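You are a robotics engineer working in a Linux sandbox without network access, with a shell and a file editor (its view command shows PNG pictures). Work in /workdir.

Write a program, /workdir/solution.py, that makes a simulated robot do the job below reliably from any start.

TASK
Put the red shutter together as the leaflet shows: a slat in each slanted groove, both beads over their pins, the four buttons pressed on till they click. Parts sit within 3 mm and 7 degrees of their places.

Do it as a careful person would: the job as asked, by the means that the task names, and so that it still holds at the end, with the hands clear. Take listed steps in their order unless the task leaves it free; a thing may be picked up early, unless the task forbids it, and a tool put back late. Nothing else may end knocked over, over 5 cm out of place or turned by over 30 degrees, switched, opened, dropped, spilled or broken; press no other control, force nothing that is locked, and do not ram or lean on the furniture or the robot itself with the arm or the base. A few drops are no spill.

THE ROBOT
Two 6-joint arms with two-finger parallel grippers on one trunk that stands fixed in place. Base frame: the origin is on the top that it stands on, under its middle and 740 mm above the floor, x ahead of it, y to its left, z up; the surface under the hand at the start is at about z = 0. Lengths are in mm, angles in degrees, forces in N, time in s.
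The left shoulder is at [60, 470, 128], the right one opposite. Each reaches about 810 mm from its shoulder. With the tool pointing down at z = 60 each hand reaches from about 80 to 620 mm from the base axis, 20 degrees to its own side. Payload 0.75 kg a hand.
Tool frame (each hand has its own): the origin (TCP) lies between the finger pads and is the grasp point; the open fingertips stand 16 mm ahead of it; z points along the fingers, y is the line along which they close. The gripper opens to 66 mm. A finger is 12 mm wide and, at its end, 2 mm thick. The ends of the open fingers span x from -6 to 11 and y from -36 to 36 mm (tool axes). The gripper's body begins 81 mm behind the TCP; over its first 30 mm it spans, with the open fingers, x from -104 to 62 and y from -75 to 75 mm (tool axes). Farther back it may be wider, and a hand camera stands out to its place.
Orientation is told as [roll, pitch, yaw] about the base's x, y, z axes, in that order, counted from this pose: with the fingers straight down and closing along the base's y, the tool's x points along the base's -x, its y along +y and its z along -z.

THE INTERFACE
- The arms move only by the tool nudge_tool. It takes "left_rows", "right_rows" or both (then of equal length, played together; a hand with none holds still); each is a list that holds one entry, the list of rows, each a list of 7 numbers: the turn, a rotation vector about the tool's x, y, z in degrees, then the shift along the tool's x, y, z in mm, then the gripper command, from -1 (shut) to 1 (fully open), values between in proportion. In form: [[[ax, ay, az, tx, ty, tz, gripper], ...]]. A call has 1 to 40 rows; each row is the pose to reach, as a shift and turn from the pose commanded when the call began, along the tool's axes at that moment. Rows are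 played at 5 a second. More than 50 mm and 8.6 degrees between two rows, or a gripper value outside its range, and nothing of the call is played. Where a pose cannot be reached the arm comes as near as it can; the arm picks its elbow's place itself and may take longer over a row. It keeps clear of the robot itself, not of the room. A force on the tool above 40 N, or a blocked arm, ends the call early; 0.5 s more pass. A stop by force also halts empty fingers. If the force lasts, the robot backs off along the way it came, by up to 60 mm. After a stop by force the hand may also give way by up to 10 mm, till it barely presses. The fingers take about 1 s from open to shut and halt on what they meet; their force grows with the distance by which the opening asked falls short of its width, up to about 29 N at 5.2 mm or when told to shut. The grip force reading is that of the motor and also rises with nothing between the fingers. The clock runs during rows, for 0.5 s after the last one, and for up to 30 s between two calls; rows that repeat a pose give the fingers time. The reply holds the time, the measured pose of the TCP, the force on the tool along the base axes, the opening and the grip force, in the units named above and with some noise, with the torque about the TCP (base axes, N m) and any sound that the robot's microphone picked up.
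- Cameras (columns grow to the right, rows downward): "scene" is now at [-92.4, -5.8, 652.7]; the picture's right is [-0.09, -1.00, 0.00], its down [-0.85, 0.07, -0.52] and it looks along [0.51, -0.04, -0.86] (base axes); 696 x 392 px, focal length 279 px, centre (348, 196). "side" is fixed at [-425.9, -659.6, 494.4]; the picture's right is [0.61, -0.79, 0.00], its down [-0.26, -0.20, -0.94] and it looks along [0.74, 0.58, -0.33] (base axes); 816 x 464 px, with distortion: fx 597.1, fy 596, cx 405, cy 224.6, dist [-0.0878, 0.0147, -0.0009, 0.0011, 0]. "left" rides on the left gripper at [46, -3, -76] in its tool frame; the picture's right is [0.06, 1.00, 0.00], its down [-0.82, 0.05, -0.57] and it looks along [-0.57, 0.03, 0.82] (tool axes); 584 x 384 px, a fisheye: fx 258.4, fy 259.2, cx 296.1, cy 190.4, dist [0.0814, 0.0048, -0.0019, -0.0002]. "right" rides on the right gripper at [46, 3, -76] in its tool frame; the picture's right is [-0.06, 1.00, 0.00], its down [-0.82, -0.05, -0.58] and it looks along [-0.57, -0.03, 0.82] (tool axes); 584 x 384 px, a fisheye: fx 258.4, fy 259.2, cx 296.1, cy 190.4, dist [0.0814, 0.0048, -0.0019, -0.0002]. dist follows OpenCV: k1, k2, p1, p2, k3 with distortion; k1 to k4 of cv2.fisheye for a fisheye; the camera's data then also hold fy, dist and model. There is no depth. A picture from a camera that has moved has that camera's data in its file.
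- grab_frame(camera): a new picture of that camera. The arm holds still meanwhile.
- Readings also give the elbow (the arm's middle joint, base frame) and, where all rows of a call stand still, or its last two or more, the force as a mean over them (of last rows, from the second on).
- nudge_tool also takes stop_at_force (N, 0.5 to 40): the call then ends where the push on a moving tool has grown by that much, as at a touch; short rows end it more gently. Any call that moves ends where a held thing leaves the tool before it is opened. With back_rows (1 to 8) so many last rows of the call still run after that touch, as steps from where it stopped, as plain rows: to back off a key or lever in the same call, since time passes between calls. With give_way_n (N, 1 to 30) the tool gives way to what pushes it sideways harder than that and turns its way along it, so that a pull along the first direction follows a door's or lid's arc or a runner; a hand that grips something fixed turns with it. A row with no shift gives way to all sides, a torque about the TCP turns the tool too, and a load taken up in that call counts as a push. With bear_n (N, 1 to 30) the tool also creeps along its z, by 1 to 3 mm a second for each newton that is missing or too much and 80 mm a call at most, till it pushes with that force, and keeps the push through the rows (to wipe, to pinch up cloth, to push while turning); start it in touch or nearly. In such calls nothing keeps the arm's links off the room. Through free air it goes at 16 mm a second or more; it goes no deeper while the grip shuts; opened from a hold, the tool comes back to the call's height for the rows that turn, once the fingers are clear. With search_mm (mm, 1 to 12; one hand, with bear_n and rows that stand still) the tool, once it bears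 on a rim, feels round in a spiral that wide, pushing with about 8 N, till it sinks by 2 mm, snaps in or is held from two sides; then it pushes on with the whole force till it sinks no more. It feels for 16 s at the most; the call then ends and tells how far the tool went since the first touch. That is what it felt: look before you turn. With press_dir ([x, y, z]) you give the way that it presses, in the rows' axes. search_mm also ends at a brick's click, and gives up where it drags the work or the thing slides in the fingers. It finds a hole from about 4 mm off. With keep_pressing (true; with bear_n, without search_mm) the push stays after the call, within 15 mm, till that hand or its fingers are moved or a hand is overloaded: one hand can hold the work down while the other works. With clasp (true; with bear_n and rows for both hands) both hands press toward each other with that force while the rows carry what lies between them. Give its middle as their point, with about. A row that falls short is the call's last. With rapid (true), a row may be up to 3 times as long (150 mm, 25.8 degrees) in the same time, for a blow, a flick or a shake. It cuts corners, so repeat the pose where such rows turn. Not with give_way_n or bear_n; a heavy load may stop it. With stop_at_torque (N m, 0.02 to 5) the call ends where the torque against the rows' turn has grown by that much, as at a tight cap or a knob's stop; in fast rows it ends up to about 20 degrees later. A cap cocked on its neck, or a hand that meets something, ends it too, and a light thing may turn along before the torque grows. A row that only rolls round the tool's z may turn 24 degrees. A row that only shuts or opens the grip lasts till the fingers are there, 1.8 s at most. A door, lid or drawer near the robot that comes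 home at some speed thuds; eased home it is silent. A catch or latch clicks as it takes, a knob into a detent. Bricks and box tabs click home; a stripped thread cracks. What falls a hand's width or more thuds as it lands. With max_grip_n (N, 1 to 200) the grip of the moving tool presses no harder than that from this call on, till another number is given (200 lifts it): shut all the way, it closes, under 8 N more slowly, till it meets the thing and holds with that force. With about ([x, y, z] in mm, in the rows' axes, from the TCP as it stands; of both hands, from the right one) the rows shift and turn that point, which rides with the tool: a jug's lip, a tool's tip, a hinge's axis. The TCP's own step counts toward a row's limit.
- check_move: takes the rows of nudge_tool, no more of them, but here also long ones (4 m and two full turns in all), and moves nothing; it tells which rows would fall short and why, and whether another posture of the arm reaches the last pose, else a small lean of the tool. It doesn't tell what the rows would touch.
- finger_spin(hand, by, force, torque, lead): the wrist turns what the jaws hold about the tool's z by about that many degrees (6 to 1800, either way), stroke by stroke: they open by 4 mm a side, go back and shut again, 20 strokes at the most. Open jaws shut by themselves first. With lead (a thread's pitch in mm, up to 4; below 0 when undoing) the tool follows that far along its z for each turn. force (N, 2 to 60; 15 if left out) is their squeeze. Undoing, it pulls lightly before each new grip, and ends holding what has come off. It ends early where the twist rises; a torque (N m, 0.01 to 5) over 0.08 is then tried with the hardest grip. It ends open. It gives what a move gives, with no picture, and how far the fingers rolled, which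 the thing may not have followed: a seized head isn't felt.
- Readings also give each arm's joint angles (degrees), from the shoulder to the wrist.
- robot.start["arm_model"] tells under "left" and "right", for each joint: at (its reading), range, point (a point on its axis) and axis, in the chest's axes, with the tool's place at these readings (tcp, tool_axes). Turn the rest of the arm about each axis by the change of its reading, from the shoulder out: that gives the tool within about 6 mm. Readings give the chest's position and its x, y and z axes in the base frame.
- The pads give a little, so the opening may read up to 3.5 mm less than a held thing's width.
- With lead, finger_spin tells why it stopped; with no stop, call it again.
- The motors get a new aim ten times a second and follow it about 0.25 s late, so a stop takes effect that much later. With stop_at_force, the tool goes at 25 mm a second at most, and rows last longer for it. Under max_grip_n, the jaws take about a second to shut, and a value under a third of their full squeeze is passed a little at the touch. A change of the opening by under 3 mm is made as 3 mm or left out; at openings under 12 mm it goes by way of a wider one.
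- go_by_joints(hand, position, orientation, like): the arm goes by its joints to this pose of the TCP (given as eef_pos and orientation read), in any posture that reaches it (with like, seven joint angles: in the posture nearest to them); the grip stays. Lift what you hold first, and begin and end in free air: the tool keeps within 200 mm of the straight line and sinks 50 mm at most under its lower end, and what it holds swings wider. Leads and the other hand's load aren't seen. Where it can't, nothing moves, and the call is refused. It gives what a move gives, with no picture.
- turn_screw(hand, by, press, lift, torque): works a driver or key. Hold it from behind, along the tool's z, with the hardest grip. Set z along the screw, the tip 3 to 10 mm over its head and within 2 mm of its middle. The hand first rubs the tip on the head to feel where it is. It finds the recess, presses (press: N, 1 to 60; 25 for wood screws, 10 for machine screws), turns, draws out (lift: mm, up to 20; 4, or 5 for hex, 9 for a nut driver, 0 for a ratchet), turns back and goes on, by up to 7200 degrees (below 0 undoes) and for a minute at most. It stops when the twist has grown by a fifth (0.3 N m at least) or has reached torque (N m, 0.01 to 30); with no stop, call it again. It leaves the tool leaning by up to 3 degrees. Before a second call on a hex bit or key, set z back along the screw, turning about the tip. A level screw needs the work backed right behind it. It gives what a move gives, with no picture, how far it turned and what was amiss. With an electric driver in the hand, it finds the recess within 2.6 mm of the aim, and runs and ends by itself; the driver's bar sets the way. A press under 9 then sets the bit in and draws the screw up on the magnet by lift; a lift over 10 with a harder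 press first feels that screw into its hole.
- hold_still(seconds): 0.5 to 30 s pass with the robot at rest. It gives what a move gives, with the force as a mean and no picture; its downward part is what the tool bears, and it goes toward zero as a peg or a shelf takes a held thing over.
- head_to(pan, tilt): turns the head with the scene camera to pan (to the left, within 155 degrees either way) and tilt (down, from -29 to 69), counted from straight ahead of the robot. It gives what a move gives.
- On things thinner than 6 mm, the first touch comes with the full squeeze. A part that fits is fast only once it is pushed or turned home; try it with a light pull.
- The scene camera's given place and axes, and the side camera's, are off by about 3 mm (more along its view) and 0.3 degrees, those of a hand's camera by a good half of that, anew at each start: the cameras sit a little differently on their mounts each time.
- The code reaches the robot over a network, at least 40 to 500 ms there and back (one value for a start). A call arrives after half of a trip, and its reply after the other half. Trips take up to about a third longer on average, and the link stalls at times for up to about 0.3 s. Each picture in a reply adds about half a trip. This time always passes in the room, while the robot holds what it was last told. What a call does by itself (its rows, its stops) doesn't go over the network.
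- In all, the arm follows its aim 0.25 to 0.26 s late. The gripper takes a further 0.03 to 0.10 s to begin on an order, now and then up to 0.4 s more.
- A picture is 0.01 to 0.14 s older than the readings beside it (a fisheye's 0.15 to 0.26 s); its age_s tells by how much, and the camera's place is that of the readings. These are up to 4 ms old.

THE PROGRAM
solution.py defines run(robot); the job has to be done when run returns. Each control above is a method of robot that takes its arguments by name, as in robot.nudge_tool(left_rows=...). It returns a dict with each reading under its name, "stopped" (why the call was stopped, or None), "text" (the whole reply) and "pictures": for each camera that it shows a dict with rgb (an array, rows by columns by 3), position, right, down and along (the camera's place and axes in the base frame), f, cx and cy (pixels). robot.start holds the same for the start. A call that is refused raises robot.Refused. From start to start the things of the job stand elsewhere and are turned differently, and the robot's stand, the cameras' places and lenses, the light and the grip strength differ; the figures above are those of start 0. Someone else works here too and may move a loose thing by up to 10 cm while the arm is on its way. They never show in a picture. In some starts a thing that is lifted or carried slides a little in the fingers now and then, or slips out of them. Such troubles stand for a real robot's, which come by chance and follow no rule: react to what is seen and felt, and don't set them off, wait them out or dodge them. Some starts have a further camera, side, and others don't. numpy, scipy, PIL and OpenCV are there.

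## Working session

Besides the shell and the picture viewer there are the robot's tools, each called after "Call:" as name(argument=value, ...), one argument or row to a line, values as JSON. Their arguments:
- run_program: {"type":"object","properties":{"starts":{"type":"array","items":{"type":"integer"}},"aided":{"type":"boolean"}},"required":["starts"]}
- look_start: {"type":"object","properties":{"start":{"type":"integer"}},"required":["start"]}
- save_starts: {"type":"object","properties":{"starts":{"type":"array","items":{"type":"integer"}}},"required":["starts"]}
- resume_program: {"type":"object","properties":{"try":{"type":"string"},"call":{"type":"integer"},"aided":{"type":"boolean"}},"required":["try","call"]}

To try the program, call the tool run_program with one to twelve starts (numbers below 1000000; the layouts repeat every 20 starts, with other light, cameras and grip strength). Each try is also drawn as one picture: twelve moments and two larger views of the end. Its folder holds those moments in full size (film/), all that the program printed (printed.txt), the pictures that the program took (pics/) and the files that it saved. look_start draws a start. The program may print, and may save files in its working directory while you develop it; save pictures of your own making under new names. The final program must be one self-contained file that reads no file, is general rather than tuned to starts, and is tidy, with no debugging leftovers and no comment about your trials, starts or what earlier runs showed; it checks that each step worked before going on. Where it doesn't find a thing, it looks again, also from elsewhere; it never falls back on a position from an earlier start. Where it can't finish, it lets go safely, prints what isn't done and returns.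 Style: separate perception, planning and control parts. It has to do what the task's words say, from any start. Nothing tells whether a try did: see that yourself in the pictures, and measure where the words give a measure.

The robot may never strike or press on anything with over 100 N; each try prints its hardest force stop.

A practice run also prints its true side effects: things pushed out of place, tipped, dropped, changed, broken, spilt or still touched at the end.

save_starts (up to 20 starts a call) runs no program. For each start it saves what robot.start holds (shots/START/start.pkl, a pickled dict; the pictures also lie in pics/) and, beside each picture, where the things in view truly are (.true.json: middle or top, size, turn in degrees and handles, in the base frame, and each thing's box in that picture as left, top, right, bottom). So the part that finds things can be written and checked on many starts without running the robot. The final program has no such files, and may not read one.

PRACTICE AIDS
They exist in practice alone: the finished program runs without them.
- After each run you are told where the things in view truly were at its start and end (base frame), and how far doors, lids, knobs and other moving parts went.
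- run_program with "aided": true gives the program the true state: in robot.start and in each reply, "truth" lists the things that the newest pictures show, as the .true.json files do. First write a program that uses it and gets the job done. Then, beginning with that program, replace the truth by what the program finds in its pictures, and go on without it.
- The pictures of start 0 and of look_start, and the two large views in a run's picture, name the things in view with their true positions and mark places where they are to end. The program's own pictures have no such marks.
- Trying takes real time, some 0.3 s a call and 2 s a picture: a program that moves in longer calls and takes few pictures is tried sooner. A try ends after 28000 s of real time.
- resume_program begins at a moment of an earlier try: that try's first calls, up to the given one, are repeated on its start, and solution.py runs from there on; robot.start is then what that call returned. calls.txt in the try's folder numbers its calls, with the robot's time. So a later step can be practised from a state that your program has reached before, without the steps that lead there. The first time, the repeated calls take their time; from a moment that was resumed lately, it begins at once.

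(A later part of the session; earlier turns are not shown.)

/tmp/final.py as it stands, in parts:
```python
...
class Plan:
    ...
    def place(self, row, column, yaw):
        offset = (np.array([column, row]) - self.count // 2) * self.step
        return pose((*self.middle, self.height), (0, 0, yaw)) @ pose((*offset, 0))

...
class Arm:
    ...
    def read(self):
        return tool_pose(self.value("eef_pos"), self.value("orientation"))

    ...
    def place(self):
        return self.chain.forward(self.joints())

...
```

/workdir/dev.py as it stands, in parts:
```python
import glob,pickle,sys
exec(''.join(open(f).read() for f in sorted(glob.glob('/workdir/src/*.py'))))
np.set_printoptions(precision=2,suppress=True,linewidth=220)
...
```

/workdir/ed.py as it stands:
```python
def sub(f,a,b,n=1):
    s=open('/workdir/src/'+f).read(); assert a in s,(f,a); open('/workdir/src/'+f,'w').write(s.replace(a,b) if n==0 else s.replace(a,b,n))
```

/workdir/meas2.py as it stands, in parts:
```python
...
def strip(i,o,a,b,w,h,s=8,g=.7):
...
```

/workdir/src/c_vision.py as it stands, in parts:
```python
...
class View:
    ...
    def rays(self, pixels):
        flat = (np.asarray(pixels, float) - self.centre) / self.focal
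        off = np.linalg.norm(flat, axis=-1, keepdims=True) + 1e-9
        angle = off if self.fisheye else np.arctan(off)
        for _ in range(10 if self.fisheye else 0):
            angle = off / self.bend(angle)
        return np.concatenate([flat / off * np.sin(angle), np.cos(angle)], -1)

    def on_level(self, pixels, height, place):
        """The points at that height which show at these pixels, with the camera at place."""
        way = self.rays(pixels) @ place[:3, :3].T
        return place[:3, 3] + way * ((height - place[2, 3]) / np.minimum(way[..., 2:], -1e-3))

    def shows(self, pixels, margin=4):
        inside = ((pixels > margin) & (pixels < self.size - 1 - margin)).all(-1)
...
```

```bash
cd /workdir && cat src/e_kinematics.py src/f_planning.py src/f_z_plans.py
```

```text
# ============================== planning ==============================

JOINTS = [0, 1, 3, 4, 5, 6]                 # the readings hold a seventh joint that never moves


class Chain:
    """Forward and inverse kinematics of one arm, in the base frame."""

    def __init__(self, model, chest, mount):
        self.home = np.array(model["at"])[JOINTS]
        self.limits = np.array(model["range"])[JOINTS]
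        self.axes = unit(np.array(model["axis"])[JOINTS]) @ chest[:3, :3].T
        self.points = apply(chest, np.array(model["point"])[JOINTS])
        self.tool = chest @ from_axes(np.array(model["tool_axes"]).T, model["tcp"])
        self.shoulder, elbow, wrist = self.points[[1, 2, 4]]
        self.upper, self.fore, self.hand = norm(elbow - self.shoulder), norm(wrist - elbow), norm(self.tool[:3, 3] - wrist)
        self.home_fold = self.fold(wrist)
        self.offsets, self.stand, self.mount, self.as_read = np.zeros(6), np.eye(4), mount, self

    def corrected(self, errors):
        """This arm with errors in its joints' zeros, its camera's seat and its stand."""
        out = copy.copy(self)
        out.offsets, out.mount = errors[:6], self.mount @ pose(errors[6:9], errors[9:12])
        out.stand = pose(self.shoulder + errors[12:15], errors[15:18]) @ pose(-self.shoulder)
        return out

    def frames(self, q):
        """The tool's pose, and each joint's axis and a point on it."""
        t, axes, points = self.stand, np.empty((6, 3)), np.empty((6, 3))
        for j, angle in enumerate(q + self.offsets - self.home):
            axes[j], points[j] = t[:3, :3] @ self.axes[j], apply(t, self.points[j])
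            step = turned(self.axes[j] * angle)
            step[:3, 3] = self.points[j] - step[:3, :3] @ self.points[j]
            t = t @ step
        return t @ self.tool, axes, points

    def forward(self, q):
        return self.frames(q)[0]

    def jacobian(self, q):
        tool, axes, points = self.frames(q)
        return tool, np.vstack([np.radians(np.cross(axes, tool[:3, 3] - points)).T, axes.T])

    def fold(self, wrist):
        """Bearing, lean of the upper arm and bend of the elbow that bring the wrist to this point."""
        way = wrist - self.shoulder
        span = np.clip(norm(way), 30, self.upper + self.fore - 0.1)
        lean = np.arccos(way[2] / norm(way)) - np.arccos((self.upper ** 2 + span ** 2 - self.fore ** 2) / (2 * self.upper * span))
        bend = np.arccos((span ** 2 - self.upper ** 2 - self.fore ** 2) / (2 * self.upper * self.fore))
        return np.degrees([np.arctan2(way[1], way[0]) * np.sign(self.axes[0, 2]), lean, bend])

    def posture(self, target):
        """Joint angles for this pose, with the elbow up and the wrist bent forward; or None."""
        wrist = apply(inv(self.stand) @ target, -Z * self.hand)
        if norm(wrist - self.shoulder) > self.upper + self.fore - 1:
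            return None
        q = np.r_[self.home[:3] + self.fold(wrist) - self.home_fold, 0, 0, 0]
        straight, axes, _ = self.frames(q - self.offsets)
        signs = np.sign([axes[3] @ straight[:3, 2], axes[4] @ straight[:3, 1], axes[5] @ straight[:3, 2]])
        turn = Rotation.from_matrix(straight[:3, :3].T @ target[:3, :3] @ turned((0, 1e-3, 0))[:3, :3])
        q[3:] = turn.as_euler("ZYZ", degrees=True) * signs
        if q[4] < 0:
            q[3:] = q[3] + 180, -q[4], q[5] + 180
        return self.solve(target, (q - self.offsets + 180) % 360 - 180)

    def solve(self, target, q):
        """Joint angles near q that give this pose, or None."""
        q, scale = np.array(q, float), np.array([1, 1, 1, 4, 4, 4.0])
        for _ in range(25):
            tool, jacobian = self.jacobian(q)
            error = gap(tool, target) * scale
            if norm(error) < 0.01:
                return q
            jacobian = jacobian * scale[:, None]
            step = np.linalg.solve(jacobian.T @ jacobian + 0.02 * np.eye(6), jacobian.T @ error)
            q += step * min(1, 15 / np.abs(step).max())
        return None

    def ease(self, q):
        """Degrees to the nearest joint limit, stretched elbow or straight wrist."""
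        return min((q - self.limits[:, 0]).min(), (self.limits[:, 1] - q).min(),
                   q[2] - self.home[2] + self.home_fold[2] - 12, q[4] - 12)

    def loads(self, q):
        """Roughly the torque of the arm's weight about each joint, in N m."""
        tool, axes, points = self.frames(q)
        masses = [(1, 0.8, 0.3 * points[1] + 0.7 * points[2]), (2, 0.6, 0.5 * (points[2] + points[4])),
                  (4, 0.9, 0.5 * (points[4] + tool[:3, 3]))]
        out = np.zeros(6)
        for last, mass, place in masses:
            arms = np.cross(place - points[:last + 1], -Z * mass * 9.81e-3)
            out[:last + 1] += (arms * axes[:last + 1]).sum(1)
        return out


class Calibration:
    """How the arms truly stand against their readings, and where the frame is: learnt from the hands' pictures."""

    ARM_SPREAD = [2.5] * 6 + [1.5, 1.5, 2, 0.2, 0.2, 0.2] + [1.2, 1.2, 1.2, 0.2, 0.2, 0.01]
    SPREAD = np.array(ARM_SPREAD * 2 + [5, 5, 0.4, 0.03, 0.03, 0.5])
    FLOOR = np.diag([0.35] * 3 + [0.07] * 3) ** 2

    def __init__(self, arms, frame):
        self.arms, self.first_frame = arms, frame
        self.values, self.sightings = np.zeros(len(self.SPREAD)), []

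    def chain(self, arm, values):
        return arm.model.corrected(values[18 * self.arms.index(arm):][:18])

    def frame(self, values=None):
        return nudged(self.first_frame, (self.values if values is None else values)[-6:])

    def count(self, arm):
        return sum(sighting[0] is arm for sighting in self.sightings)

    def learn_grip(self, arm, seen):
        """A gripped part, seen at this pose from the camera, lies midway between the fingers."""
        self.learn(arm, lambda values: (self.chain(arm, values).mount @ seen)[1:2, 3] / 0.3)

    def learn_frame(self, arm, joints, fit):
        weight = np.linalg.inv(np.linalg.cholesky(fit.covariance + self.FLOOR))

        def misfit(values):
            chain = self.chain(arm, values)
            off = inv(chain.forward(joints) @ chain.mount) @ self.frame(values) @ inv(fit.seen)
            return weight @ np.r_[off[:3, 3], turn_of(off)]

        self.learn(arm, misfit)

    def learn(self, arm, misfit):
        self.sightings.append([arm, misfit, None])
        young = self.count(arm) < 5
        for _ in range(3):
            information, pull = np.diag(self.SPREAD ** -2), self.values / self.SPREAD ** 2
            for sighting in self.sightings:
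                errors = sighting[1](self.values)
                fresh = young and sighting[0] is arm
                if fresh or sighting[2] is None:
                    steps = 0.01 * np.eye(len(self.values))
                    sighting[2] = np.stack([sighting[1](self.values + step) - errors for step in steps], 1) / 0.01
                trust = 1 if fresh else 1 / (1 + errors @ errors / 60)
                information = information + trust * sighting[2].T @ sighting[2]
                pull = pull + trust * sighting[2].T @ errors
            self.values = self.values - np.linalg.solve(information, pull)
        for each in self.arms:
            each.chain = self.chain(each, self.values)


class Blocked(Exception):
    """A step cannot be done from here."""


class GiveUp(Exception):
    """The job cannot be finished."""


def rod(a, b, width):
    along = unit(b - a)
    across = unit(np.cross(along, X if abs(along[2]) > 0.9 else Z))
    return Box(from_axes(np.array([along, across, np.cross(along, across)]).T, (a + b) / 2), (norm(b - a), width, width))


HAND_BODY = [Box.between((-27, -76, -97), (27, 76, -68)),        # the fingers' rail, in the tool's axes
             Box.between((27, -9, -92), (62, 9, -68)),           # the camera
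             Box.between((-104, -24, -142), (-27, 24, -90)),     # the bracket across from it
             Box.between((-40, -34, -230), (32, 34, -97))]       # the wrist


def finger_slices(opening, marks):
    """The fingers are wedges: for each, blocks between these distances from its tip."""
    return [Box.between((-4 - 0.42 * min(far, 58), s * opening / 2, 16 - near),
                        (8 + 0.48 * min(far, 58), s * (opening / 2 + min(2 + 0.43 * far, 25)), 16 - far))
            for s in (1, -1) for near, far in marks]


@functools.lru_cache(maxsize=None)
def hand_points(opening):
    slices = finger_slices(opening, [(s, s) for s in (0, 5, 10, 15, 21, 28, 36, 46, 58, 72)])
    return np.vstack([block.surface(16) for block in HAND_BODY + slices])


def arm_blocks(chain, q, opening):
    tool, _, points = chain.frames(q)
    hand = HAND_BODY + finger_slices(opening, ((0, 8), (8, 20), (20, 38), (38, 84)))
    return [rod(points[1], points[2], 90), rod(points[2], points[4], 70)] + [block.moved(tool) for block in hand]


def pillar(foot, width, height):
    return [Box(pose(foot + Z * height / 2, (0, 0, yaw)), (width, 0.27 * width, height)) for yaw in range(0, 180, 30)]


def robot_feet(chains):
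    """What the camera post and the arms stand on."""
    blocks = pillar(np.zeros(3), 104, 55) + [Box.between((-40, -40, 55), (40, 40, 115))]
    for chain in chains:
        foot = chain.shoulder * [1, 1, 0]
        blocks += pillar(foot, 204, 10) + pillar(foot, 132, 82) + pillar(foot, 110, 170)
        blocks.append(Box.between(foot + (-200, -55, 0), foot + (-60, 55, 62)))
    return blocks


class Space:
    """The room as one arm has to mind it, with this opening and this load (a block in the tool's axes)."""

    def __init__(self, chain, blocks, opening, load=None):
        self.chain = chain
        self.points = hand_points(round(opening))
        self.load = np.empty((0, 3)) if load is None else load.surface(12)
        self.back = np.array([inv(block.place) for block in blocks])
        self.half = np.array([block.half for block in blocks])

    def room(self, points, most=45.0):
        """How far these points are from the nearest block."""
        middle = points.mean(0)
        reach = np.linalg.norm(points - middle, axis=1).max() + most
        near = box_distance(self.back[:, :3, :3] @ middle + self.back[:, :3, 3], self.half) < reach
        local = points @ self.back[near, :3, :3].transpose(0, 2, 1) + self.back[near, None, :3, 3]
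        return box_distance(local, self.half[near, None]).min(initial=most)

    def clearance(self, q, with_load=True):
        tool, _, joints = self.chain.frames(q)
        points = apply(tool, np.vstack([self.points, self.load]) if with_load else self.points)
        forearm = joints[2] + np.linspace(0, 1, 9)[:, None] * (joints[4] - joints[2])
        upper = rod(joints[1], joints[2], 80)
        least = min(points[:, 2].min(), self.room(points), self.room(forearm, 77) - 32, upper.distance(points).min())
        return min(least, self.leeway(q)) if norm(tool[:3, 3] - self.chain.shoulder) < 300 else least

    def leeway(self, q):
        """How far the hand is from the ring round the arm's foot that the robot keeps it out of."""
        x, y, z = (apply(self.chain.as_read.forward(q), hand_points(66)) - self.chain.shoulder * [1, 1, 0]).T
        return box_distance(np.c_[np.hypot(x, y), z - 64], np.array([110, 22])).min()

    def allows(self, tool, clearance, ease=4.0, with_load=True):
        """The posture for this pose if it is easy and clear enough, else None."""
        q = self.chain.posture(tool)
        return q if q is not None and self.chain.ease(q) >= ease and self.clearance(q, with_load) >= clearance else None

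    def line(self, q, target):
        """Postures along the straight way from q to a pose, or None."""
        path = [q]
        for tool in steps_between(self.chain.forward(q), target, 14, 3):
            q = self.chain.solve(tool, q)
            if q is None or self.chain.ease(q) < min(1, self.chain.ease(path[0]) - 1) or np.abs(q - path[-1]).max() > 20:
                return None
            path.append(q)
        return path

    @staticmethod
    def swing(a, b):
        return list(np.linspace(a, b, 2 + int(np.abs(b - a).max() / 2)))

    def is_clear(self, path, ends, margin=16.0):
        """Whether the path keeps the margin, or near the route's ends at least as much room as they have."""
        places, needed = np.array([self.chain.forward(q)[:3, 3] for q in path]), margin
        for end in ends:
            apart = np.linalg.norm(places - self.chain.forward(end)[:3, 3], axis=1)
            needed = np.minimum(needed, self.clearance(end) - 1.5 + 0.2 * np.maximum(apart - 25, 0))
        return all(self.clearance(q) >= least for q, least in zip(path, needed))

    def exits(self, q):
        """Ways out of a posture into freer air: none, or upward and toward the shoulder."""
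        yield [q]
        tool = self.chain.forward(q)
        inward = unit((self.chain.shoulder - tool[:3, 3]) * [1, 1, 0])
        for up, back in ((35, 0), (70, 0), (35, 50), (70, 60), (130, 30), (130, 120), (200, 100), (60, -80), (150, -100)):
            path = self.line(q, shifted(tool, Z * up + inward * back))
            if path and self.is_clear(path, [q]):
                yield path

    def route(self, q, goal, by_way_of):
        """A clear path between two postures."""
        direct = self.line(q, self.chain.forward(goal))
        if direct and np.abs(direct[-1] - goal).max() < 5 and self.is_clear(direct, [q, goal]):
            return direct
        pairs = sorted(((a, b[::-1]) for b in list(self.exits(goal)) for a in list(self.exits(q))),
                       key=lambda pair: len(pair[0]) + len(pair[1]))
        for middle in [[]] + [[posture] for posture in by_way_of]:
            for out, into in pairs:
                stops = [out[-1]] + middle + [into[0]]
                across = [p for a, b in zip(stops, stops[1:]) for p in self.swing(a, b)]
                if self.is_clear(across, [q, goal]):
                    return out + across + into
        raise Blocked("no clear way for the arm")


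OPENINGS = {"slat": 20.0, "flat slat": 46.0, "bead": 35.0, "button": 30.0}      # the fingers as they come down on a part
RELEASES = {"slat": 14.0, "bead": 35.0, "button": 28.0}                         # and as they leave it in its seat
LEANS = {"slat": (0, 10, 20), "flat slat": (0, 20, -20), "bead": (0, 12), "button": (0, 14, 28, -14, -28, -40)}
SEAT_HEIGHTS = {"slat": (18, 67), "bead": (2, 47), "button": (0, 47)}      # the lowest and highest stop over a seat
LOOK_FROM, WIDE = 50.0, 66.0
PASSING, SETTING_DOWN = 6, 100          # what these ways to change the grip cost in merit
TIGHTEST = -4                           # the least clearance at a grip, since the blocks are larger than the things
FALLEN = 50                             # the merit of taking a fallen part, which may lie on others

# From a slat's axes in the hand that gives it to its axes in the hand that takes it, and how far the first points down.
HANDOVERS = {"slat": ([turned((0, 180, 0))], 0),
             "flat slat": ([turned((0, 0, 180)) @ turned((quarter, 0, 0)) for quarter in (90, -90)], 45)}


def hold(form, lean):
    """A part's pose in the tool's axes: fingers across its y, leaning so that they point toward its +x."""
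    tips = {"slat": (-34, 0, -2), "flat slat": (-34, 0, -3 + 0.1 * abs(lean)), "bead": (-94, 0, -3.2),
            "button": (0.1 * lean, 0, -5.2 + 0.1 * abs(lean))}[form]
    return inv(pose(tips, (0, -lean, 0)) @ tool_pose((0, 0, 0)) @ pose((-2, 0, -16)))


def backed(tool, by=LOOK_FROM):
    return tool @ pose((0, 0, -by))


class Way:
    """How an arm holds a part at one place: the turn of the part's axes about their z, and the fingers' lean."""

    def __init__(self, arm, spin, lean, merit):
        self.arm, self.spin, self.lean, self.merit = arm, turned((0, 0, spin)), lean, merit


class Planner:
    """Chooses arms, grips and paths."""

    def __init__(self, bench):
        self.bench = bench
        self.failed = []            # the tool's poses in grips that came to nothing
        self.tightest = TIGHTEST

    def other(self, arm):
        return self.bench.arms[arm is self.bench.arms[0]]

    def space(self, arm, opening=None, without=(), alone=False):
        other, blocks = self.other(arm), self.bench.obstacles(without)
        if not alone:
            blocks += arm_blocks(other.chain, other.joints(), other.gap())
            blocks += [Box(other.place() @ other.held, SIZES[other.part.form])] if other.part else []
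        load = None
        if arm.part:        # with room for it to slide and droop in the fingers
            size = SIZES[arm.part.form]
            load = Box(arm.held, size + Z * (10 + 0.1 * size[0]))
        return Space(arm.chain, blocks, arm.gap() if opening is None else opening, load)

    @staticmethod
    def rest(arm, ahead=210, out=0, height=230):
        x, y, _ = arm.chain.shoulder
        return arm.chain.posture(tool_pose((x + ahead, y + np.sign(y) * out, height)))

    def viewpoint(self, point, across):
        """An arm and a posture from which its camera sees this point, with the fingers' line near that direction."""
        arms = sorted(self.bench.arms, key=lambda arm: norm(arm.chain.shoulder - point))
        spaces = [self.space(arm, WIDE, alone=True) for arm in arms]
        for lean, distance in ((0, 190), (18, 190), (0, 140), (35, 170), (50, 150)):
            for arm, space in zip(arms, spaces):
                options = []
                for bearing, spin in itertools.product(range(0, 360 if lean else 1, 45), range(0, 360, 30)):
                    tool = pose(point, lean * turned((0, 0, bearing))[:3, 0]) @ tool_pose((0, 0, 0), (0, 0, spin)) @ pose((30, 0, -distance))
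                    q = space.allows(tool, 25, 8)
                    if q is not None:
                        options.append((100 * abs(tool[:3, 1] @ across) - abs(q[5]) / 10, q))
                if options:
                    return arm, max(options, key=lambda option: option[0])[1]
        raise Blocked("no arm can look there")

    def merit(self, space, tools, ease):
        """How comfortable the worst of these poses is; None if one is out of reach or too tight."""
        worst = np.inf
        for tool in tools:
            q = space.chain.posture(tool)
            if q is None or space.chain.ease(q) < ease:
                return None
            clearance = space.clearance(q, with_load=False)
            if clearance < self.tightest:
                return None
            worst = min(worst, min(space.chain.ease(q), 20) + 3 * min(clearance, 4) + 10 * min(clearance, 0) - abs(q[5]) / 30)
        return worst

    def ways(self, arm, form, place, opening, leans=(), heights=None, without=(), grip=None):
        """The best way for each lean in which this arm can hold a part at this place, or for a given grip.

        The hand has to get there from these heights, or else along its fingers."""
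        space, best = self.space(arm, opening, without, alone=True), {}
        grips = {lean: hold(form, lean) for lean in leans} if grip is None else {0: grip}
        for (lean, held), spin in itertools.product(grips.items(), range(0, 360, 20 if form == "button" else 180)):
            tool = place @ turned((0, 0, spin)) @ inv(held)
            if any(norm(gap(tool, other)) < 12 for other in self.failed):
                continue
            tools = [shifted(tool, place[:3, 2] * h) for h in heights] if heights else [tool, backed(tool)]
            merit = self.merit(space, tools, 6 if grip is None else 2)
            if merit is not None and (lean not in best or merit - abs(lean) / 4 > best[lean].merit):
                best[lean] = Way(arm, spin, lean, merit - abs(lean) / 4)
        return sorted(best.values(), key=lambda way: -way.merit)

    def takes(self, part):
        return [way for arm in self.bench.arms
                for way in self.ways(arm, part.form, part.place, OPENINGS[part.form], LEANS[part.form], without=[part])]

    def puts(self, arm, kind, seat, grip=None):
        leans = (0,) if kind == "slat" else LEANS[kind]
        return self.ways(arm, kind, self.bench.frame @ seat, RELEASES[kind], leans, SEAT_HEIGHTS[kind], grip=grip)

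    def delivery(self, arm):
        """The best way to seat the part that this arm holds; None if it had better change its grip."""
        part = arm.part
        own = self.puts(arm, part.kind, part.seat, arm.held)
        if part.kind == "slat":
            square = part.form == "slat" and norm(gap(arm.held, hold("slat", 0))[3:]) < 8
            rivals = self.puts(self.other(arm), "slat", part.seat)
            own = [way for way in own if square and all(way.merit >= rival.merit - PASSING for rival in rivals)]
        return own[0] if own else None

    @staticmethod
    def change_of_grip(part, take, put):
        if (take.arm, take.lean, part.form) == (put.arm, put.lean, part.kind):
            return 0
        return PASSING * (1 if take.arm is not put.arm else 3) if part.kind == "slat" else SETTING_DOWN

    def options(self, parts, seats):
        """For each part and seat, the best take and put: in one grip if that can be."""
        puts, table = [[way for arm in self.bench.arms for way in self.puts(arm, parts[0].kind, seat)] for seat in seats], {}
        for part in parts:
            takes = self.takes(part)
            for index, ends in enumerate(puts):
                pairs = [(a.merit + b.merit - self.change_of_grip(part, a, b) + FALLEN * (part.form != part.kind), a, b)
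                         for a in takes for b in ends]
                if pairs:
                    table[part, index] = max(pairs, key=lambda pair: pair[0])
        return table

    def choose(self, kind, seats):
        """The part, its seat and the way to take it, for the next step. If there is none, more is allowed next time."""
        parts = self.bench.loose(kind)
        table = self.options(parts, seats)
        self.tightest = TIGHTEST if table else max(self.tightest - 3, 2.5 * TIGHTEST)
        if not table:
            self.failed.clear()
            return None
        best = (-np.inf, None)
        for order in itertools.permutations(parts + [None] * (len(seats) - len(parts)), len(seats)):
            pairs = [pair for pair in zip(order, range(len(seats))) if pair in table]
            total = sum(table[pair][0] + 1000 for pair in pairs)
            if pairs and total > best[0]:
                best = (total, pairs[0])
        part, index = best[1]
        return part, seats[index], table[part, index][1]

    def free_spot(self, arm, seat=None):
        """A pose on the bare table where the arm can set its part down; if a seat is given, handy for taking it there."""
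        form = arm.part.form
        space, here = self.space(arm, alone=True), arm.place()[:3, 3]
        ends = [] if seat is None else [way for each in self.bench.arms for way in self.puts(each, form, seat)]
        spots = [Part(form, pose((x, y, SIZES[form][2] / 2), (0, 0, yaw))) for x in range(60, 461, 40) for y in range(-400, 401, 40)
                 for yaw in ((0,) if form == "button" else (0, 90))]
        rooms = {spot: space.room(spot.block().surface(12), 50) for spot in spots}
        for spot in sorted(spots, key=lambda spot: norm(spot.place[:3, 3] - here) - 12 * rooms[spot]):
            ways = rooms[spot] > 8 and self.ways(arm, form, spot.place, OPENINGS[form], heights=(6, LOOK_FROM), grip=arm.held)
            if ways and (not ends or any(a.merit > 15 and not self.change_of_grip(spot, a, b) for a in self.takes(spot) for b in ends)):
                return spot.place @ ways[0].spin
        raise Blocked(f"no room to set the {form} down")

    def meeting(self, giver):
        """Where the giver is to hold out its slat to the other hand, and the turn to the slat's axes in that hand."""
        taker, (turns, dip), options = self.other(giver), HANDOVERS[giver.part.form], []
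        spaces, side = [self.space(arm, alone=True) for arm in (giver, taker, taker)], np.sign(giver.chain.shoulder[1])
        for x, z, spin, turn in itertools.product((260, 320, 380), (210, 250, 300), range(0, 360, 30), turns):
            place = pose((x, 0, z), ((dip - 90) * side, 0, 0)) @ turned((0, 0, spin))
            taking = place @ turn @ inv(hold("slat", 0))
            postures = [space.chain.posture(tool) for space, tool in zip(spaces, (place @ inv(giver.held), taking, backed(taking)))]
            if all(q is not None and giver.chain.ease(q) > 15 for q in postures):
                twist = max(np.abs(q[[3, 5]]).max() for q in postures)
                options.append((z + 2 * twist, place, turn, postures))
        for _, place, turn, postures in sorted(options, key=lambda option: option[0]):
            if all(space.clearance(q) > 30 for space, q in zip(spaces, postures)):
                return place, turn
        raise Blocked("no place to pass the slat from hand to hand")
```

```bash
cd /workdir && cat src/g_arm.py
```

```text
# ============================== control ==============================

CAMERA_SEATS = {"left": (46.4, -2.8, -76.0), "right": (46.4, 2.8, -76.0)}        # in the tools' axes


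class Link:
    """The robot, with its newest readings."""

    def __init__(self, robot):
        self.robot, self.reading, self.clicked = robot, dict(robot.start), False
        self.chest = from_axes(np.array(robot.start["chest axes"]).T, robot.start["chest position"])

    def call(self, name, **arguments):
        try:
            reply = getattr(self.robot, name)(**arguments)
        except self.robot.Refused as refusal:
            raise Blocked(str(refusal)) from refusal
        self.reading.update(reply)
        self.clicked |= any(sound in str(reply.get("heard", "")) for sound in ("click", "snap"))
        return reply

    def picture(self, camera):
        return View(self.call("grab_frame", camera=camera)["pictures"][camera])


class Friction:
    """How far each joint's aim has to lead it, from its load and the way it moves; learnt as the arm lands."""

    USUAL = np.array([[0, 0.14, 0, 0], [-0.1, 0.2, -0.15, 0.09], [-0.1, 0.2, -0.1, 0.03],
                      [0, 0.15, -0.2, 0], [0.05, 0.17, -0.2, 0], [0, 0.17, 0, 0]])
    SPREAD, NOISE = np.array([0.08, 0.08, 0.03, 0.03]), 0.1

    def __init__(self):
        self.factors = self.USUAL.copy()
        self.doubt = np.tile(np.diag(self.SPREAD ** 2), (6, 1, 1))

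    @staticmethod
    def terms(loads, way):
        return np.stack([np.ones(6), way, loads, way * np.abs(loads)], 1)

    def lead(self, loads, way):
        return (self.factors * self.terms(loads, way)).sum(1)

    def learn(self, loads, way, lead):
        surprise = np.clip(lead - self.lead(loads, way), -0.3, 0.3)
        for j, terms in enumerate(self.terms(loads, way)):
            if way[j]:
                self.doubt[j, :2, :2] += np.eye(2) * 0.012 ** 2
                gain = self.doubt[j] @ terms / (terms @ self.doubt[j] @ terms + self.NOISE ** 2)
                self.factors[j] += gain * surprise[j]
                self.doubt[j] -= np.outer(gain, terms @ self.doubt[j])


class Arm:
    """One arm: `model` is the arm as its readings tell it, `chain` as it truly is."""

    STIFFNESS = np.radians([60, 245, 225, 57, 85, 10])          # N m a degree

    def __init__(self, link, side):
        self.link, self.side = link, side
        self.aim, self.aim_known = self.read(), False
        mount = inv(self.aim) @ View(link.robot.start["pictures"][side]).place
        mount[:3, 3] = CAMERA_SEATS[side]
        self.model = self.chain = Chain(link.reading["arm_model"][side], link.chest, mount)
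        self.friction = Friction()
        self.opening, self.part, self.held = self.width(), None, None

    def value(self, name):
        return self.link.reading[f"{self.side}_{name}"]

    def read(self):
        return tool_pose(self.value("eef_pos"), self.value("orientation"))

    def width(self):
        return self.value("width")

    def gap(self):
        return max(self.opening, self.width())

    def holds(self, form):
        return -4 < self.width() - SIZES[form][1] < 3

    def joints(self):
        rough = np.array(self.value("joint angles"))[JOINTS]
        exact = self.model.solve(self.read(), rough)
        return rough if exact is None or np.abs(exact - rough).max() > 3 else exact

    def place(self):
        return self.chain.forward(self.joints())

    def look(self):
        view = self.link.picture(self.side)
        view.joints = self.joints()
        self.locate(view)
        return view

    def locate(self, view):
        view.tool = self.chain.forward(view.joints)
        view.place = view.tool @ self.chain.mount

    def aim_for(self, q, way=np.zeros(6), push=None):
        """The aim that brings the joints there, moving that way; push is a point and a force to bring to bear on it."""
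        aim = q + self.friction.lead(self.model.loads(q), way)
        if push is not None:
            _, axes, points = self.chain.frames(q)
            aim = aim + (np.cross(push[0] - points, push[1]) * axes).sum(1) / 1000 / self.STIFFNESS
        return self.model.forward(aim)

    def renew_aim(self):
        """Sets the aim afresh to where the arm is; for free air."""
        aim = self.aim_for(self.joints())
        angles = Rotation.from_matrix(aim[:3, :3] @ DOWN).as_euler("xyz", degrees=True)
        self.link.call("go_by_joints", hand=self.side, position=aim[:3, 3].tolist(), orientation=angles.tolist(),
                       like=list(self.value("joint angles")))
        self.aim, self.aim_known = aim, True

    def play(self, aims, **options):
        """Plays these aims, one a row. Tells whether all of them were played."""
        grip = float(np.clip(self.opening / 33 - 1, -1, 1))
        aims = [step for a, b in zip([self.aim, *aims], aims) for step in steps_between(a, b, 48, 8)]
        for first in range(0, len(aims), 40):
            some = aims[first:first + 40]
            steps = [inv(self.aim) @ aim for aim in some]
            rows = [[*turn_of(step).tolist(), *step[:3, 3].tolist(), grip] for step in steps]
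            reply = self.link.call("nudge_tool", **{f"{self.side}_rows": [rows]}, **options)
            self.aim = some[-1]
            if reply["stopped"] or "short by" in reply["text"]:
                self.aim, self.aim_known = self.aim_for(self.joints()), False
                return False
        return True

    def paced(self, path, pace):
        """The path cut into rows of at most so many millimetres, with a gentle start and end."""
        poses = [self.chain.forward(q) for q in path]
        steps = np.array([gap(a, b) for a, b in zip(poses, poses[1:])])
        costs = np.maximum(np.linalg.norm(steps[:, :3], axis=1) / pace, np.linalg.norm(steps[:, 3:], axis=1) / 6.5)
        marks = np.r_[0, np.cumsum(costs + 1e-6)]
        shares = np.r_[0.5, np.ones(int(np.ceil(max(marks[-1] - 1.1, 0)))), 0.4, 0.2]
        stops = np.r_[0, np.cumsum(shares)] / shares.sum() * marks[-1]
        return np.stack([np.interp(stops, marks, joint) for joint in np.transpose(path)], 1)

    def follow(self, path, pace=38.0, free=True, **options):
        """Goes along a path of postures, each joint's aim leading it by its friction."""
        rows = self.paced(path, pace)
        changes = np.diff(rows, axis=0)
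        moves = np.abs(changes).sum(0) > 0.07
        ways = np.sign(changes) * moves
        aims = [self.aim_for(q, way) for q, way in zip([rows[0], *rows[1:], rows[-1]], [ways[0], *ways, ways[-1]])]
        done = self.play(aims, **options)
        if done and free:
            read, loads = self.joints(), self.model.loads(rows[-1])
            slid = np.abs(rows[-1] - rows[max(-5, -len(rows))]) > 0.5
            aimed = self.model.solve(self.aim, read)
            if self.aim_known and aimed is not None:
                self.friction.learn(loads, ways[-1] * slid, aimed - read)
        return done

    def push(self, point, force):
        """Brings this force to bear on a point that the hand touches."""
        q = self.joints()
        way = np.sign(np.linalg.solve(self.chain.jacobian(q)[1], np.r_[force, 0, 0, 0])) * [0, 1, 1, 0, 0, 0]
        return self.play([self.aim_for(q, way, (point, force))] * 2)

    def grip(self, opening, rows=2):
        self.opening = opening
        self.play([self.aim] * rows)
```

```bash
cd /workdir && cat src/h_job.py
```

```text
class Fitting:
    """How a kind of part is lowered into its seat.

    ends: the points of it that go in first; within: how well they have to be lined up, and above: how high over the
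    seat; stages: the heights that it is lowered to, each with the height that its ends have to get below there;
    tries: how often one grip is tried; aim: a shift along the part; aside: how far from the seat it is looked at,
    toward the frame's middle and toward the shoulder; stands: its height over the seat where it can be stood there."""

    def __init__(self, ends, within, above, stages, tries, aim, aside, stands=None):
        self.ends, self.within, self.above, self.stages = np.array(ends, float), within, above, stages
        self.tries, self.aim, self.aside, self.stands = tries, aim, np.array([*aside, 0.0]), stands

    def offsets(self, place, part):
        return apply(inv(place) @ part, self.ends) - self.ends


FITTINGS = {"slat": Fitting([(79, 0, -18), (-79, 0, -18)], (0.5, 1.2, 2), 47, [(31, 35.5), (18, 24)], 3, -0.3, (0, 16.5), 41.8),
            "bead": Fitting([(130, 0, 0), (-130, 0, 0)], (0.7, 0.7, 2), 25, [(13, 17.5), (2, 10)], 3, -0.5, (50, 0)),
            "button": Fitting([(0, 0, -8)], (0.45, 0.45, 2), 14, [(1.5, 6)], 1, -0.5, (0, 31), 0)}
TRIES = [(0, 0, 0), (0, 0, 0), (-1, 0, 0), (0, -0.7, 0), (1, 0, 0), (-1, 0.7, 0)]       # shifts of the aim, try by try
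PRESSES = [(0, 0, 0), (0.2, 0, 0), (-0.2, 0, 0), (0, 0.2, 0), (0, -0.2, 0), (0, 0, 0)]      # sideways shares of a push
PROUD = {"slat": 3.5, "bead": 14}       # a part that is seen higher than this over its seat has stuck on its way
COAXES = [(0.3, 6), (0, 9), (0.3, 7), (0, 9)]       # sideways share and force of the pushes on a button that sticks
SETBACKS, STEPS = 25, 120           # so many at the most before the job is given up


class Job:
    """The steps of the leaflet."""

    def __init__(self, robot):
        self.link = Link(robot)
        self.arms = [Arm(self.link, side) for side in ("left", "right")]
        self.bench = Bench(View(robot.start["pictures"]["scene"]), self.arms)
        self.planner = Planner(self.bench)
        self.misses = 0             # how often the part in hand has missed its seat
        self.tries = 0              # how often it has been tried in its present grip, or checked since it was let go
        self.trail = None           # where a part was lost that has not been looked for yet
        self.unchecked = None       # the arm, the part and the tool's pose of a release that has not been checked yet
        self.doubts = []            # parts that could not be brought home

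    # ---- moves

    def travel(self, arm, path, **options):
        done = arm.follow(path, **options)
        self.check_grip(arm)
        return done

    def go(self, arm, target):
        """Takes an arm to a pose or a posture, round whatever is in the way."""
        goal = arm.chain.posture(target) if np.shape(target) == (4, 4) else target
        if goal is None:
            raise Blocked("a pose is out of reach")
        if np.abs(arm.joints() - goal).max() < 1:
            return
        if not arm.aim_known:
            arm.renew_aim()
        if not self.travel(arm, self.planner.space(arm).route(arm.joints(), goal, [self.planner.rest(arm)])):
            raise Blocked("an arm was stopped on its way")

    def straight(self, arm, *targets, pace=10.0, **options):
        path, space = [arm.joints()], self.planner.space(arm)
        for target in targets:
            leg = space.line(path[-1], target)
            if leg is None:
                raise Blocked("a pose is out of reach")
            path += leg[1:]
        return self.travel(arm, path, pace=pace, **options)

    def park(self, arm):
        self.go(arm, self.planner.rest(arm))

    def touch_down(self, arm, place, held, deepest):
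        """Lowers the hand as if to bring a part in this grip to this place, or so much deeper, till it is held up.

        The steps are the finer the stiffer the arm is there. Gives the height at which it was held up, or None."""
        step = np.clip((norm((place[:3, 3] - arm.chain.shoulder)[:2]) / 180) ** 2, 1.5, 4.5)
        for depth in np.arange(deepest, 2 * step - 9.5, -step)[::-1]:
            self.straight(arm, lifted(place, -depth) @ inv(held), pace=4, free=False)
            height = ((arm.place() @ held)[2, 3] - place[2, 3]) / place[2, 2]
            if height + depth > 0.9 * step:
                return height
        return None

    # ---- getting ready, and finding things

    def gaze(self, pan, tilt):
        self.link.call("head_to", pan=pan, tilt=tilt)

    def prepare(self):
        view, gazes = View(self.link.robot.start["pictures"]["scene"]), [(0, 62), (20, 52), (-20, 52), (0, 45)]
        while not self.bench.find_frame(view):
            if not gazes:
                raise GiveUp("the frame is not to be seen")
            self.gaze(*gazes.pop(0))
            view = self.link.picture("scene")
        self.gaze(0, 62)
        for arm in self.arms:
            self.park(arm)
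        self.bench.find_frame(self.link.picture("scene"))
        for arm in self.arms:
            self.calibrate(arm)
            self.park(arm)
        self.survey(SEATS)

    def calibrate(self, arm):
        side = np.sign(arm.chain.shoulder[1])
        for x, y, z, roll, pitch, yaw in ((-50, 130, 190, 0, 0, -30), (-70, 90, 130, -25, 0, 0), (-80, 140, 140, 0, -25, -80),
                                          (-20, 170, 130, 10, 20, 10), (-130, 110, 140, -15, -20, -20)):
            tool = self.bench.frame @ tool_pose((x, side * y, z), (side * roll, pitch, side * yaw))
            if self.planner.space(arm).allows(tool, 25) is not None:
                self.go(arm, tool)
                self.bench.see_frame(arm, arm.look())

    def survey(self, forms):
        """Looks for the parts that are not accounted for: with the scene camera, then closely with a hand's."""
        for arm in self.arms:
            self.park(arm)
        scene = self.link.picture("scene")
        for form in forms:
            kind, visited = kind_of(form), []
            for hint in self.bench.hints(scene, form) if self.bench.lacking(kind) else []:
                point = hint.place[:3, 3]
                if not self.bench.lacking(kind) or len(visited) > COUNTS[kind] // 2 + 4:
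                    break
                if self.bench.is_new(hint) and all(norm(point - p) > 50 for p in visited):
                    visited.append(point)
                    self.look_for([form], point, hint.place[:3, 0 if kind == "bead" else 1])

    def look_for(self, forms, point, across=Y):
        try:
            arm, posture = self.planner.viewpoint(point, across)
            self.park(self.planner.other(arm))
            arm.opening = WIDE
            self.go(arm, posture)
        except Blocked:
            return
        view = arm.look()
        for form in forms:
            self.bench.find(arm, view, form, point)

    def search(self, kind):
        """Looks where a part was lost, then over the whole table from afar, then patch by patch."""
        trail, self.trail = self.trail, None
        if trail is not None:
            self.look_for(FORMS[kind], trail * [1, 1, 0])
        if self.bench.lacking(kind):
            self.survey(FORMS[kind])
        for x, y in itertools.product((60, 260, 460), range(-450, 451, 180)):
            if not self.bench.loose(kind):
                self.look_for(FORMS[kind], np.array([x, y, 0.0]))
        if not self.bench.loose(kind):
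            raise GiveUp(f"a {kind} is not to be found")

    def lose(self, part, near, why):
        self.bench.forget(part, near)
        self.trail = near
        raise Blocked(f"a {part.kind} {why}")

    # ---- taking a part

    def check_grip(self, arm):
        if arm.part and not arm.holds(arm.part.form):
            part, arm.part = arm.part, None
            self.lose(part, (arm.place() @ arm.held)[:3, 3], "is not in the fingers")

    def take(self, part, seat, way):
        arm, held = way.arm, hold(part.form, way.lean)
        self.park(self.planner.other(arm))
        part.place, part.seat = part.place @ way.spin, seat
        arm.opening = OPENINGS[part.form]
        self.planner.failed.append(part.place @ inv(held))
        for _ in range(4):
            before = part.place
            self.go(arm, backed(before @ inv(held)))
            if not self.bench.see_loose(arm, arm.look(), part):
                self.lose(part, before[:3, 3], "is not where it was")
            if norm(gap(before, part.place)[:3]) < 8:
                break
        tool = self.planner.failed[-1] = part.place @ inv(held)
        self.straight(arm, backed(tool, 26))
        height = self.touch_down(arm, part.place, held, 0)
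        if height is not None and height < 7:       # the fingertips are on the table
            part.place = lifted(part.place, height + 2)
            self.straight(arm, part.place @ inv(held), free=False)
        arm.grip(0)
        gripped = inv(arm.place()) @ part.place
        if norm(gripped[:3, 3] - held[:3, 3]) > 8 or not arm.holds(part.form):
            self.release(arm, OPENINGS[part.form], -LOOK_FROM * tool[:3, 2])
            self.lose(part, part.place[:3, 3], "was not gripped")
        self.planner.failed.pop()
        arm.part, arm.held, self.tries = part, from_axes(held[:3, :3], gripped[:3, 3] * [1, 0, 1]), 0
        self.straight(arm, backed(arm.place(), LOOK_FROM))

    def release(self, arm, opening, away):
        """Opens the fingers and draws them back by this shift."""
        arm.part = None
        arm.grip(opening)
        self.straight(arm, shifted(arm.place(), away))

    def pass_slat(self, giver):
        taker, part, held = self.planner.other(giver), giver.part, hold("slat", 0)
        place, turn = self.planner.meeting(giver)
        self.go(giver, place @ inv(giver.held))
        place = giver.place() @ giver.held @ turn
        taker.opening = 40
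        self.go(taker, backed(place @ inv(held)))
        self.straight(taker, self.bench.see_offered(taker.look(), place) @ inv(held))
        taker.grip(0)
        if not taker.holds("slat"):
            self.release(taker, 40, -LOOK_FROM * taker.place()[:3, 2])
            raise Blocked("the other hand missed the slat")
        part.form, taker.part, taker.held, self.tries = "slat", part, held, 0
        self.release(giver, giver.width() + 26, -LOOK_FROM * giver.place()[:3, 2])
        self.park(giver)

    def set_down(self, arm, seat=None):
        part = arm.part
        part.place = self.planner.free_spot(arm, seat)
        self.hover(arm, part.place)
        self.stand(arm, part.place)
        self.straight(arm, part.place @ inv(arm.held), free=False)
        self.release(arm, OPENINGS[part.form], Z * LOOK_FROM)

    def let_go(self, arm):
        """Lowers the held part onto whatever is under it and opens the fingers."""
        opening, height = OPENINGS[arm.part.form], (arm.place() @ arm.held)[2, 3]
        self.straight(arm, shifted(arm.place(), -Z * height), free=False, stop_at_force=15)
        self.release(arm, opening, Z * LOOK_FROM)

    def hover(self, arm, place):
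        """Brings the held part over this place. Tells whether it is fit to be stood there; a slat is looked at for that."""
        self.go(arm, lifted(place, 25) @ inv(arm.held))
        return arm.part.form != "slat" or self.bench.see_held(arm, arm.look(), CARRIED)

    def stand(self, arm, place):
        """Lowers the held part till it stands firmly at this place, which levels it and tells how high it is held."""
        height = self.touch_down(arm, place, arm.held, 14.5)
        if height is not None:
            arm.held = lifted(arm.held, -height)

    # ---- putting a part in its place

    def deliver(self, arm):
        """Puts the held part in its seat, or gets it into another grip."""
        self.check_grip(arm)
        part = arm.part
        self.park(self.planner.other(arm))
        self.tries += 1
        spent = self.tries > FITTINGS[part.kind].tries
        way = not spent and self.planner.delivery(arm)
        if not way and part.kind == "slat" and not (spent and self.misses > 3):
            self.pass_slat(arm)
        elif not way:
            self.set_down(arm, part.seat)
        elif self.insert(arm, part.seat @ way.spin):
            part.place, part.seated = self.bench.frame @ part.seat, True
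            self.unchecked, self.tries = (arm, part, arm.place()), 0
            self.release(arm, RELEASES[part.kind], part.place[:3, 2] * 45)
        else:
            self.misses += 1
            raise Blocked(f"a {part.kind} missed its seat")

    def sight(self, arm, seat, fitting):
        """Beside the seat, makes out how the part is held and how the frame lies; gives the seat's pose as seen from there."""
        beside = self.bench.frame @ pose(fitting.aside * np.sign([-seat[0, 3], arm.chain.shoulder[1], 0])) @ seat
        if fitting.stands is None:
            self.go(arm, lifted(beside, fitting.above + 9) @ inv(arm.held))
        elif self.hover(arm, lifted(beside, fitting.stands)):
            self.stand(arm, lifted(beside, fitting.stands))
            self.straight(arm, lifted(beside, fitting.above + 9) @ inv(arm.held), free=False)
        else:
            self.tries, self.misses = fitting.tries, self.misses + 2
            raise Blocked(f"a {arm.part.kind} is not seen to sit well in the fingers")
        view = arm.look()
        frame = self.bench.see_frame(arm, view)
        self.bench.see_held(arm, view)
        return frame @ seat

    def line_up(self, arm, place, fitting):
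        self.straight(arm, lifted(place, 8) @ inv(arm.held), place @ inv(arm.held))
        for _ in range(4):
            if (np.abs(fitting.offsets(place, arm.place() @ arm.held)) < fitting.within).all():
                return
            self.straight(arm, place @ inv(arm.held))

    @staticmethod
    def coax(arm, place):
        """Bears on a button while it sticks on the point of its pin: now toward its seat, now straight down."""
        for share, force in COAXES:
            middle = (arm.place() @ arm.held)[:3, 3]
            way = place[:3, 3] - middle
            if way[2] > -4.5 or not arm.push(middle, force * (share * unit(way * [1, 1, 0]) - Z)):
                return

    def insert(self, arm, seat):
        """Lowers the held part into its seat, or takes it up again if it misses. Tells whether it went in."""
        fitting, self.link.clicked = FITTINGS[arm.part.kind], False
        place = self.sight(arm, seat, fitting) @ pose(X * fitting.aim + TRIES[self.misses % len(TRIES)])
        self.line_up(arm, lifted(place, fitting.above), fitting)
        for height, limit in fitting.stages:
            self.straight(arm, lifted(place, height) @ inv(arm.held), pace=4, free=False)
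            if arm.part.kind == "button":
                self.coax(arm, place)
            unseen = not self.bench.see_held(arm, arm.look()) and arm.part.kind == "slat"
            heights = fitting.offsets(place, arm.place() @ arm.held)[:, 2]
            if unseen or heights.max() > limit:
                self.straight(arm, shifted(arm.place(), place[:3, 2] * (fitting.above + 9 - heights.min())), free=False)
                return False
        self.misses = 0
        return True

    def press(self, arm, part, tool, forces):
        """Presses on a part's top with the shut fingertips, turned as in that pose, harder and harder till it clicks."""
        up, height = part.place[:3, 2], SIZES[part.kind][2]
        tip = apply(tool, (2 - np.clip(40 * tool[:3, 0] @ up, -5, 5), 0, 16))
        top = part.place[:3, 3] + up * height / 2
        arm.grip(0)
        self.straight(arm, shifted(tool, top - tip + up * height), shifted(tool, top - tip + up * 5))
        self.straight(arm, shifted(tool, top - tip), pace=3, free=False)
        touch, aside = apply(inv(arm.place()), top), PRESSES[(self.tries - 1) % len(PRESSES)]
        for force in forces:
            slid = norm(np.cross(apply(arm.place(), touch) - top, up))
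            if self.link.clicked or slid > 4 or not arm.push(top, force * (aside - up)):
                break
        self.straight(arm, shifted(arm.place(), up * 40), free=False)

    def inspect(self, arm, part, tool):
        """How high a part stands in its seat, as seen from over where it was let go; or None."""
        for height in (45, 90, 25):
            if arm.chain.posture(shifted(tool, part.place[:3, 2] * height)) is not None:
                self.go(arm, shifted(tool, part.place[:3, 2] * height))
                arm.grip(WIDE)
                off = self.bench.see_seated(arm, arm.look(), part)
                if off is not None:
                    return off
        return None

    def settle(self, arm, part, tool):
        """Sees that a part which was let go is in its seat, and presses it home if need be."""
        self.tries += 1
        if self.tries > len(PRESSES):
            self.doubts.append(part)
        elif part.kind in PROUD:
            height = self.inspect(arm, part, tool)
            if height is None and self.tries > 1:
                self.doubts.append(part)
            elif height is None or height > PROUD[part.kind]:
                self.press(arm, part, tool, (5, 10))
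                raise Blocked(f"a {part.kind} had to be pushed home")
        elif not self.link.clicked:
            self.press(arm, part, tool, (7, 12, 17, 22, 26, 29))
            if not self.link.clicked and self.inspect(arm, part, tool) is None and self.tries > 1:
                self.unchecked = None
                self.lose(part, part.place[:3, 3], "is not on its pin")
            if not self.link.clicked:
                raise Blocked("a button did not click")
        self.unchecked = None

    # ---- the whole job

    def advance(self, kind):
        holder = next((arm for arm in self.arms if arm.part), None)
        if holder:
            self.deliver(holder)
        elif self.unchecked:
            self.settle(*self.unchecked)
        elif self.trail is not None or not self.bench.loose(kind):
            self.search(kind)
        else:
            seats, part = self.bench.free_seats(kind), self.bench.loose(kind)[0]
            choice = self.planner.choose(kind, seats[:1] if kind == "slat" else seats)
            if choice is None:
                self.lose(part, part.place[:3, 3], "is out of reach")
            self.take(*choice)

    def assemble(self):
        self.prepare()
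        setbacks = 0
        for _ in range(STEPS):
            kinds = [kind for kind in SEATS if self.bench.free_seats(kind)]
            if not kinds and not self.unchecked:
                return
            try:
                self.advance(kinds[0] if kinds else None)
            except Blocked as setback:
                print(f"Setback: {setback}.")
                setbacks += 1
                if setbacks > SETBACKS:
                    break
        raise GiveUp("too much went wrong")

    def withdraw(self):
        """Sets down what is held and takes the hands clear."""
        for step, arm in itertools.product((self.set_down, self.park, self.let_go, self.park), self.arms):
            try:
                if arm.part or step == self.park:
                    step(arm)
            except Blocked as trouble:
                print(f"The {arm.side} arm could not withdraw: {trouble}.")

    def report(self):
        for kind in SEATS:
            if self.bench.free_seats(kind):
                print(f"Not done: {len(self.bench.free_seats(kind))} of {COUNTS[kind]} {kind}s are not in place.")
        for part in self.doubts + ([self.unchecked[1]] if self.unchecked else []):
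            print(f"Not done: a {part.kind} is not known to be home.")


def run(robot):
    job = Job(robot)
    try:
        job.assemble()
    except (Blocked, GiveUp) as trouble:
        print(f"Giving up: {trouble}.")
    job.withdraw()
    job.report()
```

```bash
cd /workdir && cp -r src bak/src_037 && python3 - <<'E'
from ed import sub
sub('c_vision.py','''    def on_level(self, pixels, height, place):
        """The points at that height which show at these pixels, with the camera at place."""
        way = self.rays(pixels) @ place[:3, :3].T
        return place[:3, 3] + way * ((height - place[2, 3]) / np.minimum(way[..., 2:], -1e-3))

''','')
import glob,re
fs=sorted(glob.glob('src/*.py'))
for i,f in enumerate(fs):
    s=open(f).read().strip('\n')+'\n'
    if i>0: s='\n\n'+s
    open(f,'w').write(s)
E
cat src/*.py > /tmp/all.py; grep -n "rays" /tmp/all.py; awk 'length>124 {print FILENAME": "FNR": "length": "$0}' src/*.py
```

```text
223:    def rays(self, pixels):
src/c_vision.py: 96: 131:     return [(middle + radius * out, np.cross(Z, out), normal(out, first), normal(out, second), np.full(3, smooth)) for out in outs]
src/c_vision.py: 167: 127:     """The share of the tested points that match: edge by edge, and in all, where no edge counts for much more than another."""
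src/d_shapes.py: 24: 130:     return [edge((Z + out - along) * half, (Z + out + along) * half, Z, out) for out, along in ((X, Y), (-X, Y), (Y, X), (-Y, X))]
src/d_shapes.py: 30: 127:     return [edge((end + face - Y) * half, (end + face + Y) * half, face, end, True, 12) for end in (X, -X) for face in (Z, -Z)]
src/d_shapes.py: 48: 138: BUTTON_SHAPE = Shape([rim(Z * 6.3, 8.0, 48, 80, 12, True) + rim(Z * 2.5, 8.8, 48, 12, 0, True), rim(-Z * 8, 8.5, 48, 0, -90, True)], pale)
src/d_y_bench.py: 38: 132:         fit = fit_shape(view, shape, pivot @ pose(step[:3], step[3:]) @ inv(pivot) @ back @ place, spread, reaches, pivot, blockers)
src/d_y_bench.py: 46: 134:     fits = [fit_in(view, shape, fit.place @ pose(step * count), spread, (6, 4, 3, 2), blockers, pivot) for count in (0, -1, 1, -2, 2)]
src/d_y_bench.py: 55: 127:         fits = [fit_in(view, shape, place, spread, (14, 10, 7, 5, 3, 2), blockers, pivot, 24) for shape in shapes if least < 1]
src/d_y_bench.py: 127: 131:             fit = fit_in(view, FRAME_SHAPE, self.frame, [5, 5, 5, 3, 3, 3], (30, 22, 15, 10, 6, 4, 3, 2), blockers, view.place, 20)
src/d_y_bench.py: 130: 127:             fit = fit_in(view, FRAME_SHAPE, self.frame, [1.5, 1.5, 1.5, 0.4, 0.4, 0.4], (8, 5, 3, 2), blockers, view.place, 12)
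src/d_y_bench.py: 143: 128:         fit = fit_part(view, SHAPES[part.form], guesses, LYING[part.form], self.blockers(arm, view, part) + self.frame_blocks())
src/e_kinematics.py: 50: 130:         lean = np.arccos(way[2] / norm(way)) - np.arccos((self.upper ** 2 + span ** 2 - self.fore ** 2) / (2 * self.upper * span))
src/f_z_plans.py: 70: 141:                     tool = pose(point, lean * turned((0, 0, bearing))[:3, 0]) @ tool_pose((0, 0, 0), (0, 0, spin)) @ pose((30, 0, -distance))
src/f_z_plans.py: 88: 126:             worst = min(worst, min(space.chain.ease(q), 20) + 3 * min(clearance, 4) + 10 * min(clearance, 0) - abs(q[5]) / 30)
src/f_z_plans.py: 133: 125:         puts, table = [[way for arm in self.bench.arms for way in self.puts(arm, parts[0].kind, seat)] for seat in seats], {}
src/f_z_plans.py: 165: 132:         spots = [Part(form, pose((x, y, SIZES[form][2] / 2), (0, 0, yaw))) for x in range(60, 461, 40) for y in range(-400, 401, 40)
src/f_z_plans.py: 169: 126:             ways = rooms[spot] > 8 and self.ways(arm, form, spot.place, OPENINGS[form], heights=(6, LOOK_FROM), grip=arm.held)
src/f_z_plans.py: 170: 136:             if ways and (not ends or any(a.merit > 15 and not self.change_of_grip(spot, a, b) for a in self.takes(spot) for b in ends)):
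src/f_z_plans.py: 181: 132:             postures = [space.chain.posture(tool) for space, tool in zip(spaces, (place @ inv(giver.held), taking, backed(taking)))]
src/h_job.py: 19: 128: FITTINGS = {"slat": Fitting([(79, 0, -18), (-79, 0, -18)], (0.5, 1.2, 2), 47, [(31, 35.5), (18, 24)], 3, -0.3, (0, 16.5), 41.8),
src/h_job.py: 109: 126:         for x, y, z, roll, pitch, yaw in ((-50, 130, 190, 0, 0, -30), (-70, 90, 130, -25, 0, 0), (-80, 140, 140, 0, -25, -80),
src/h_job.py: 266: 127:         """Beside the seat, makes out how the part is held and how the frame lies; gives the seat's pose as seen from there."""
```

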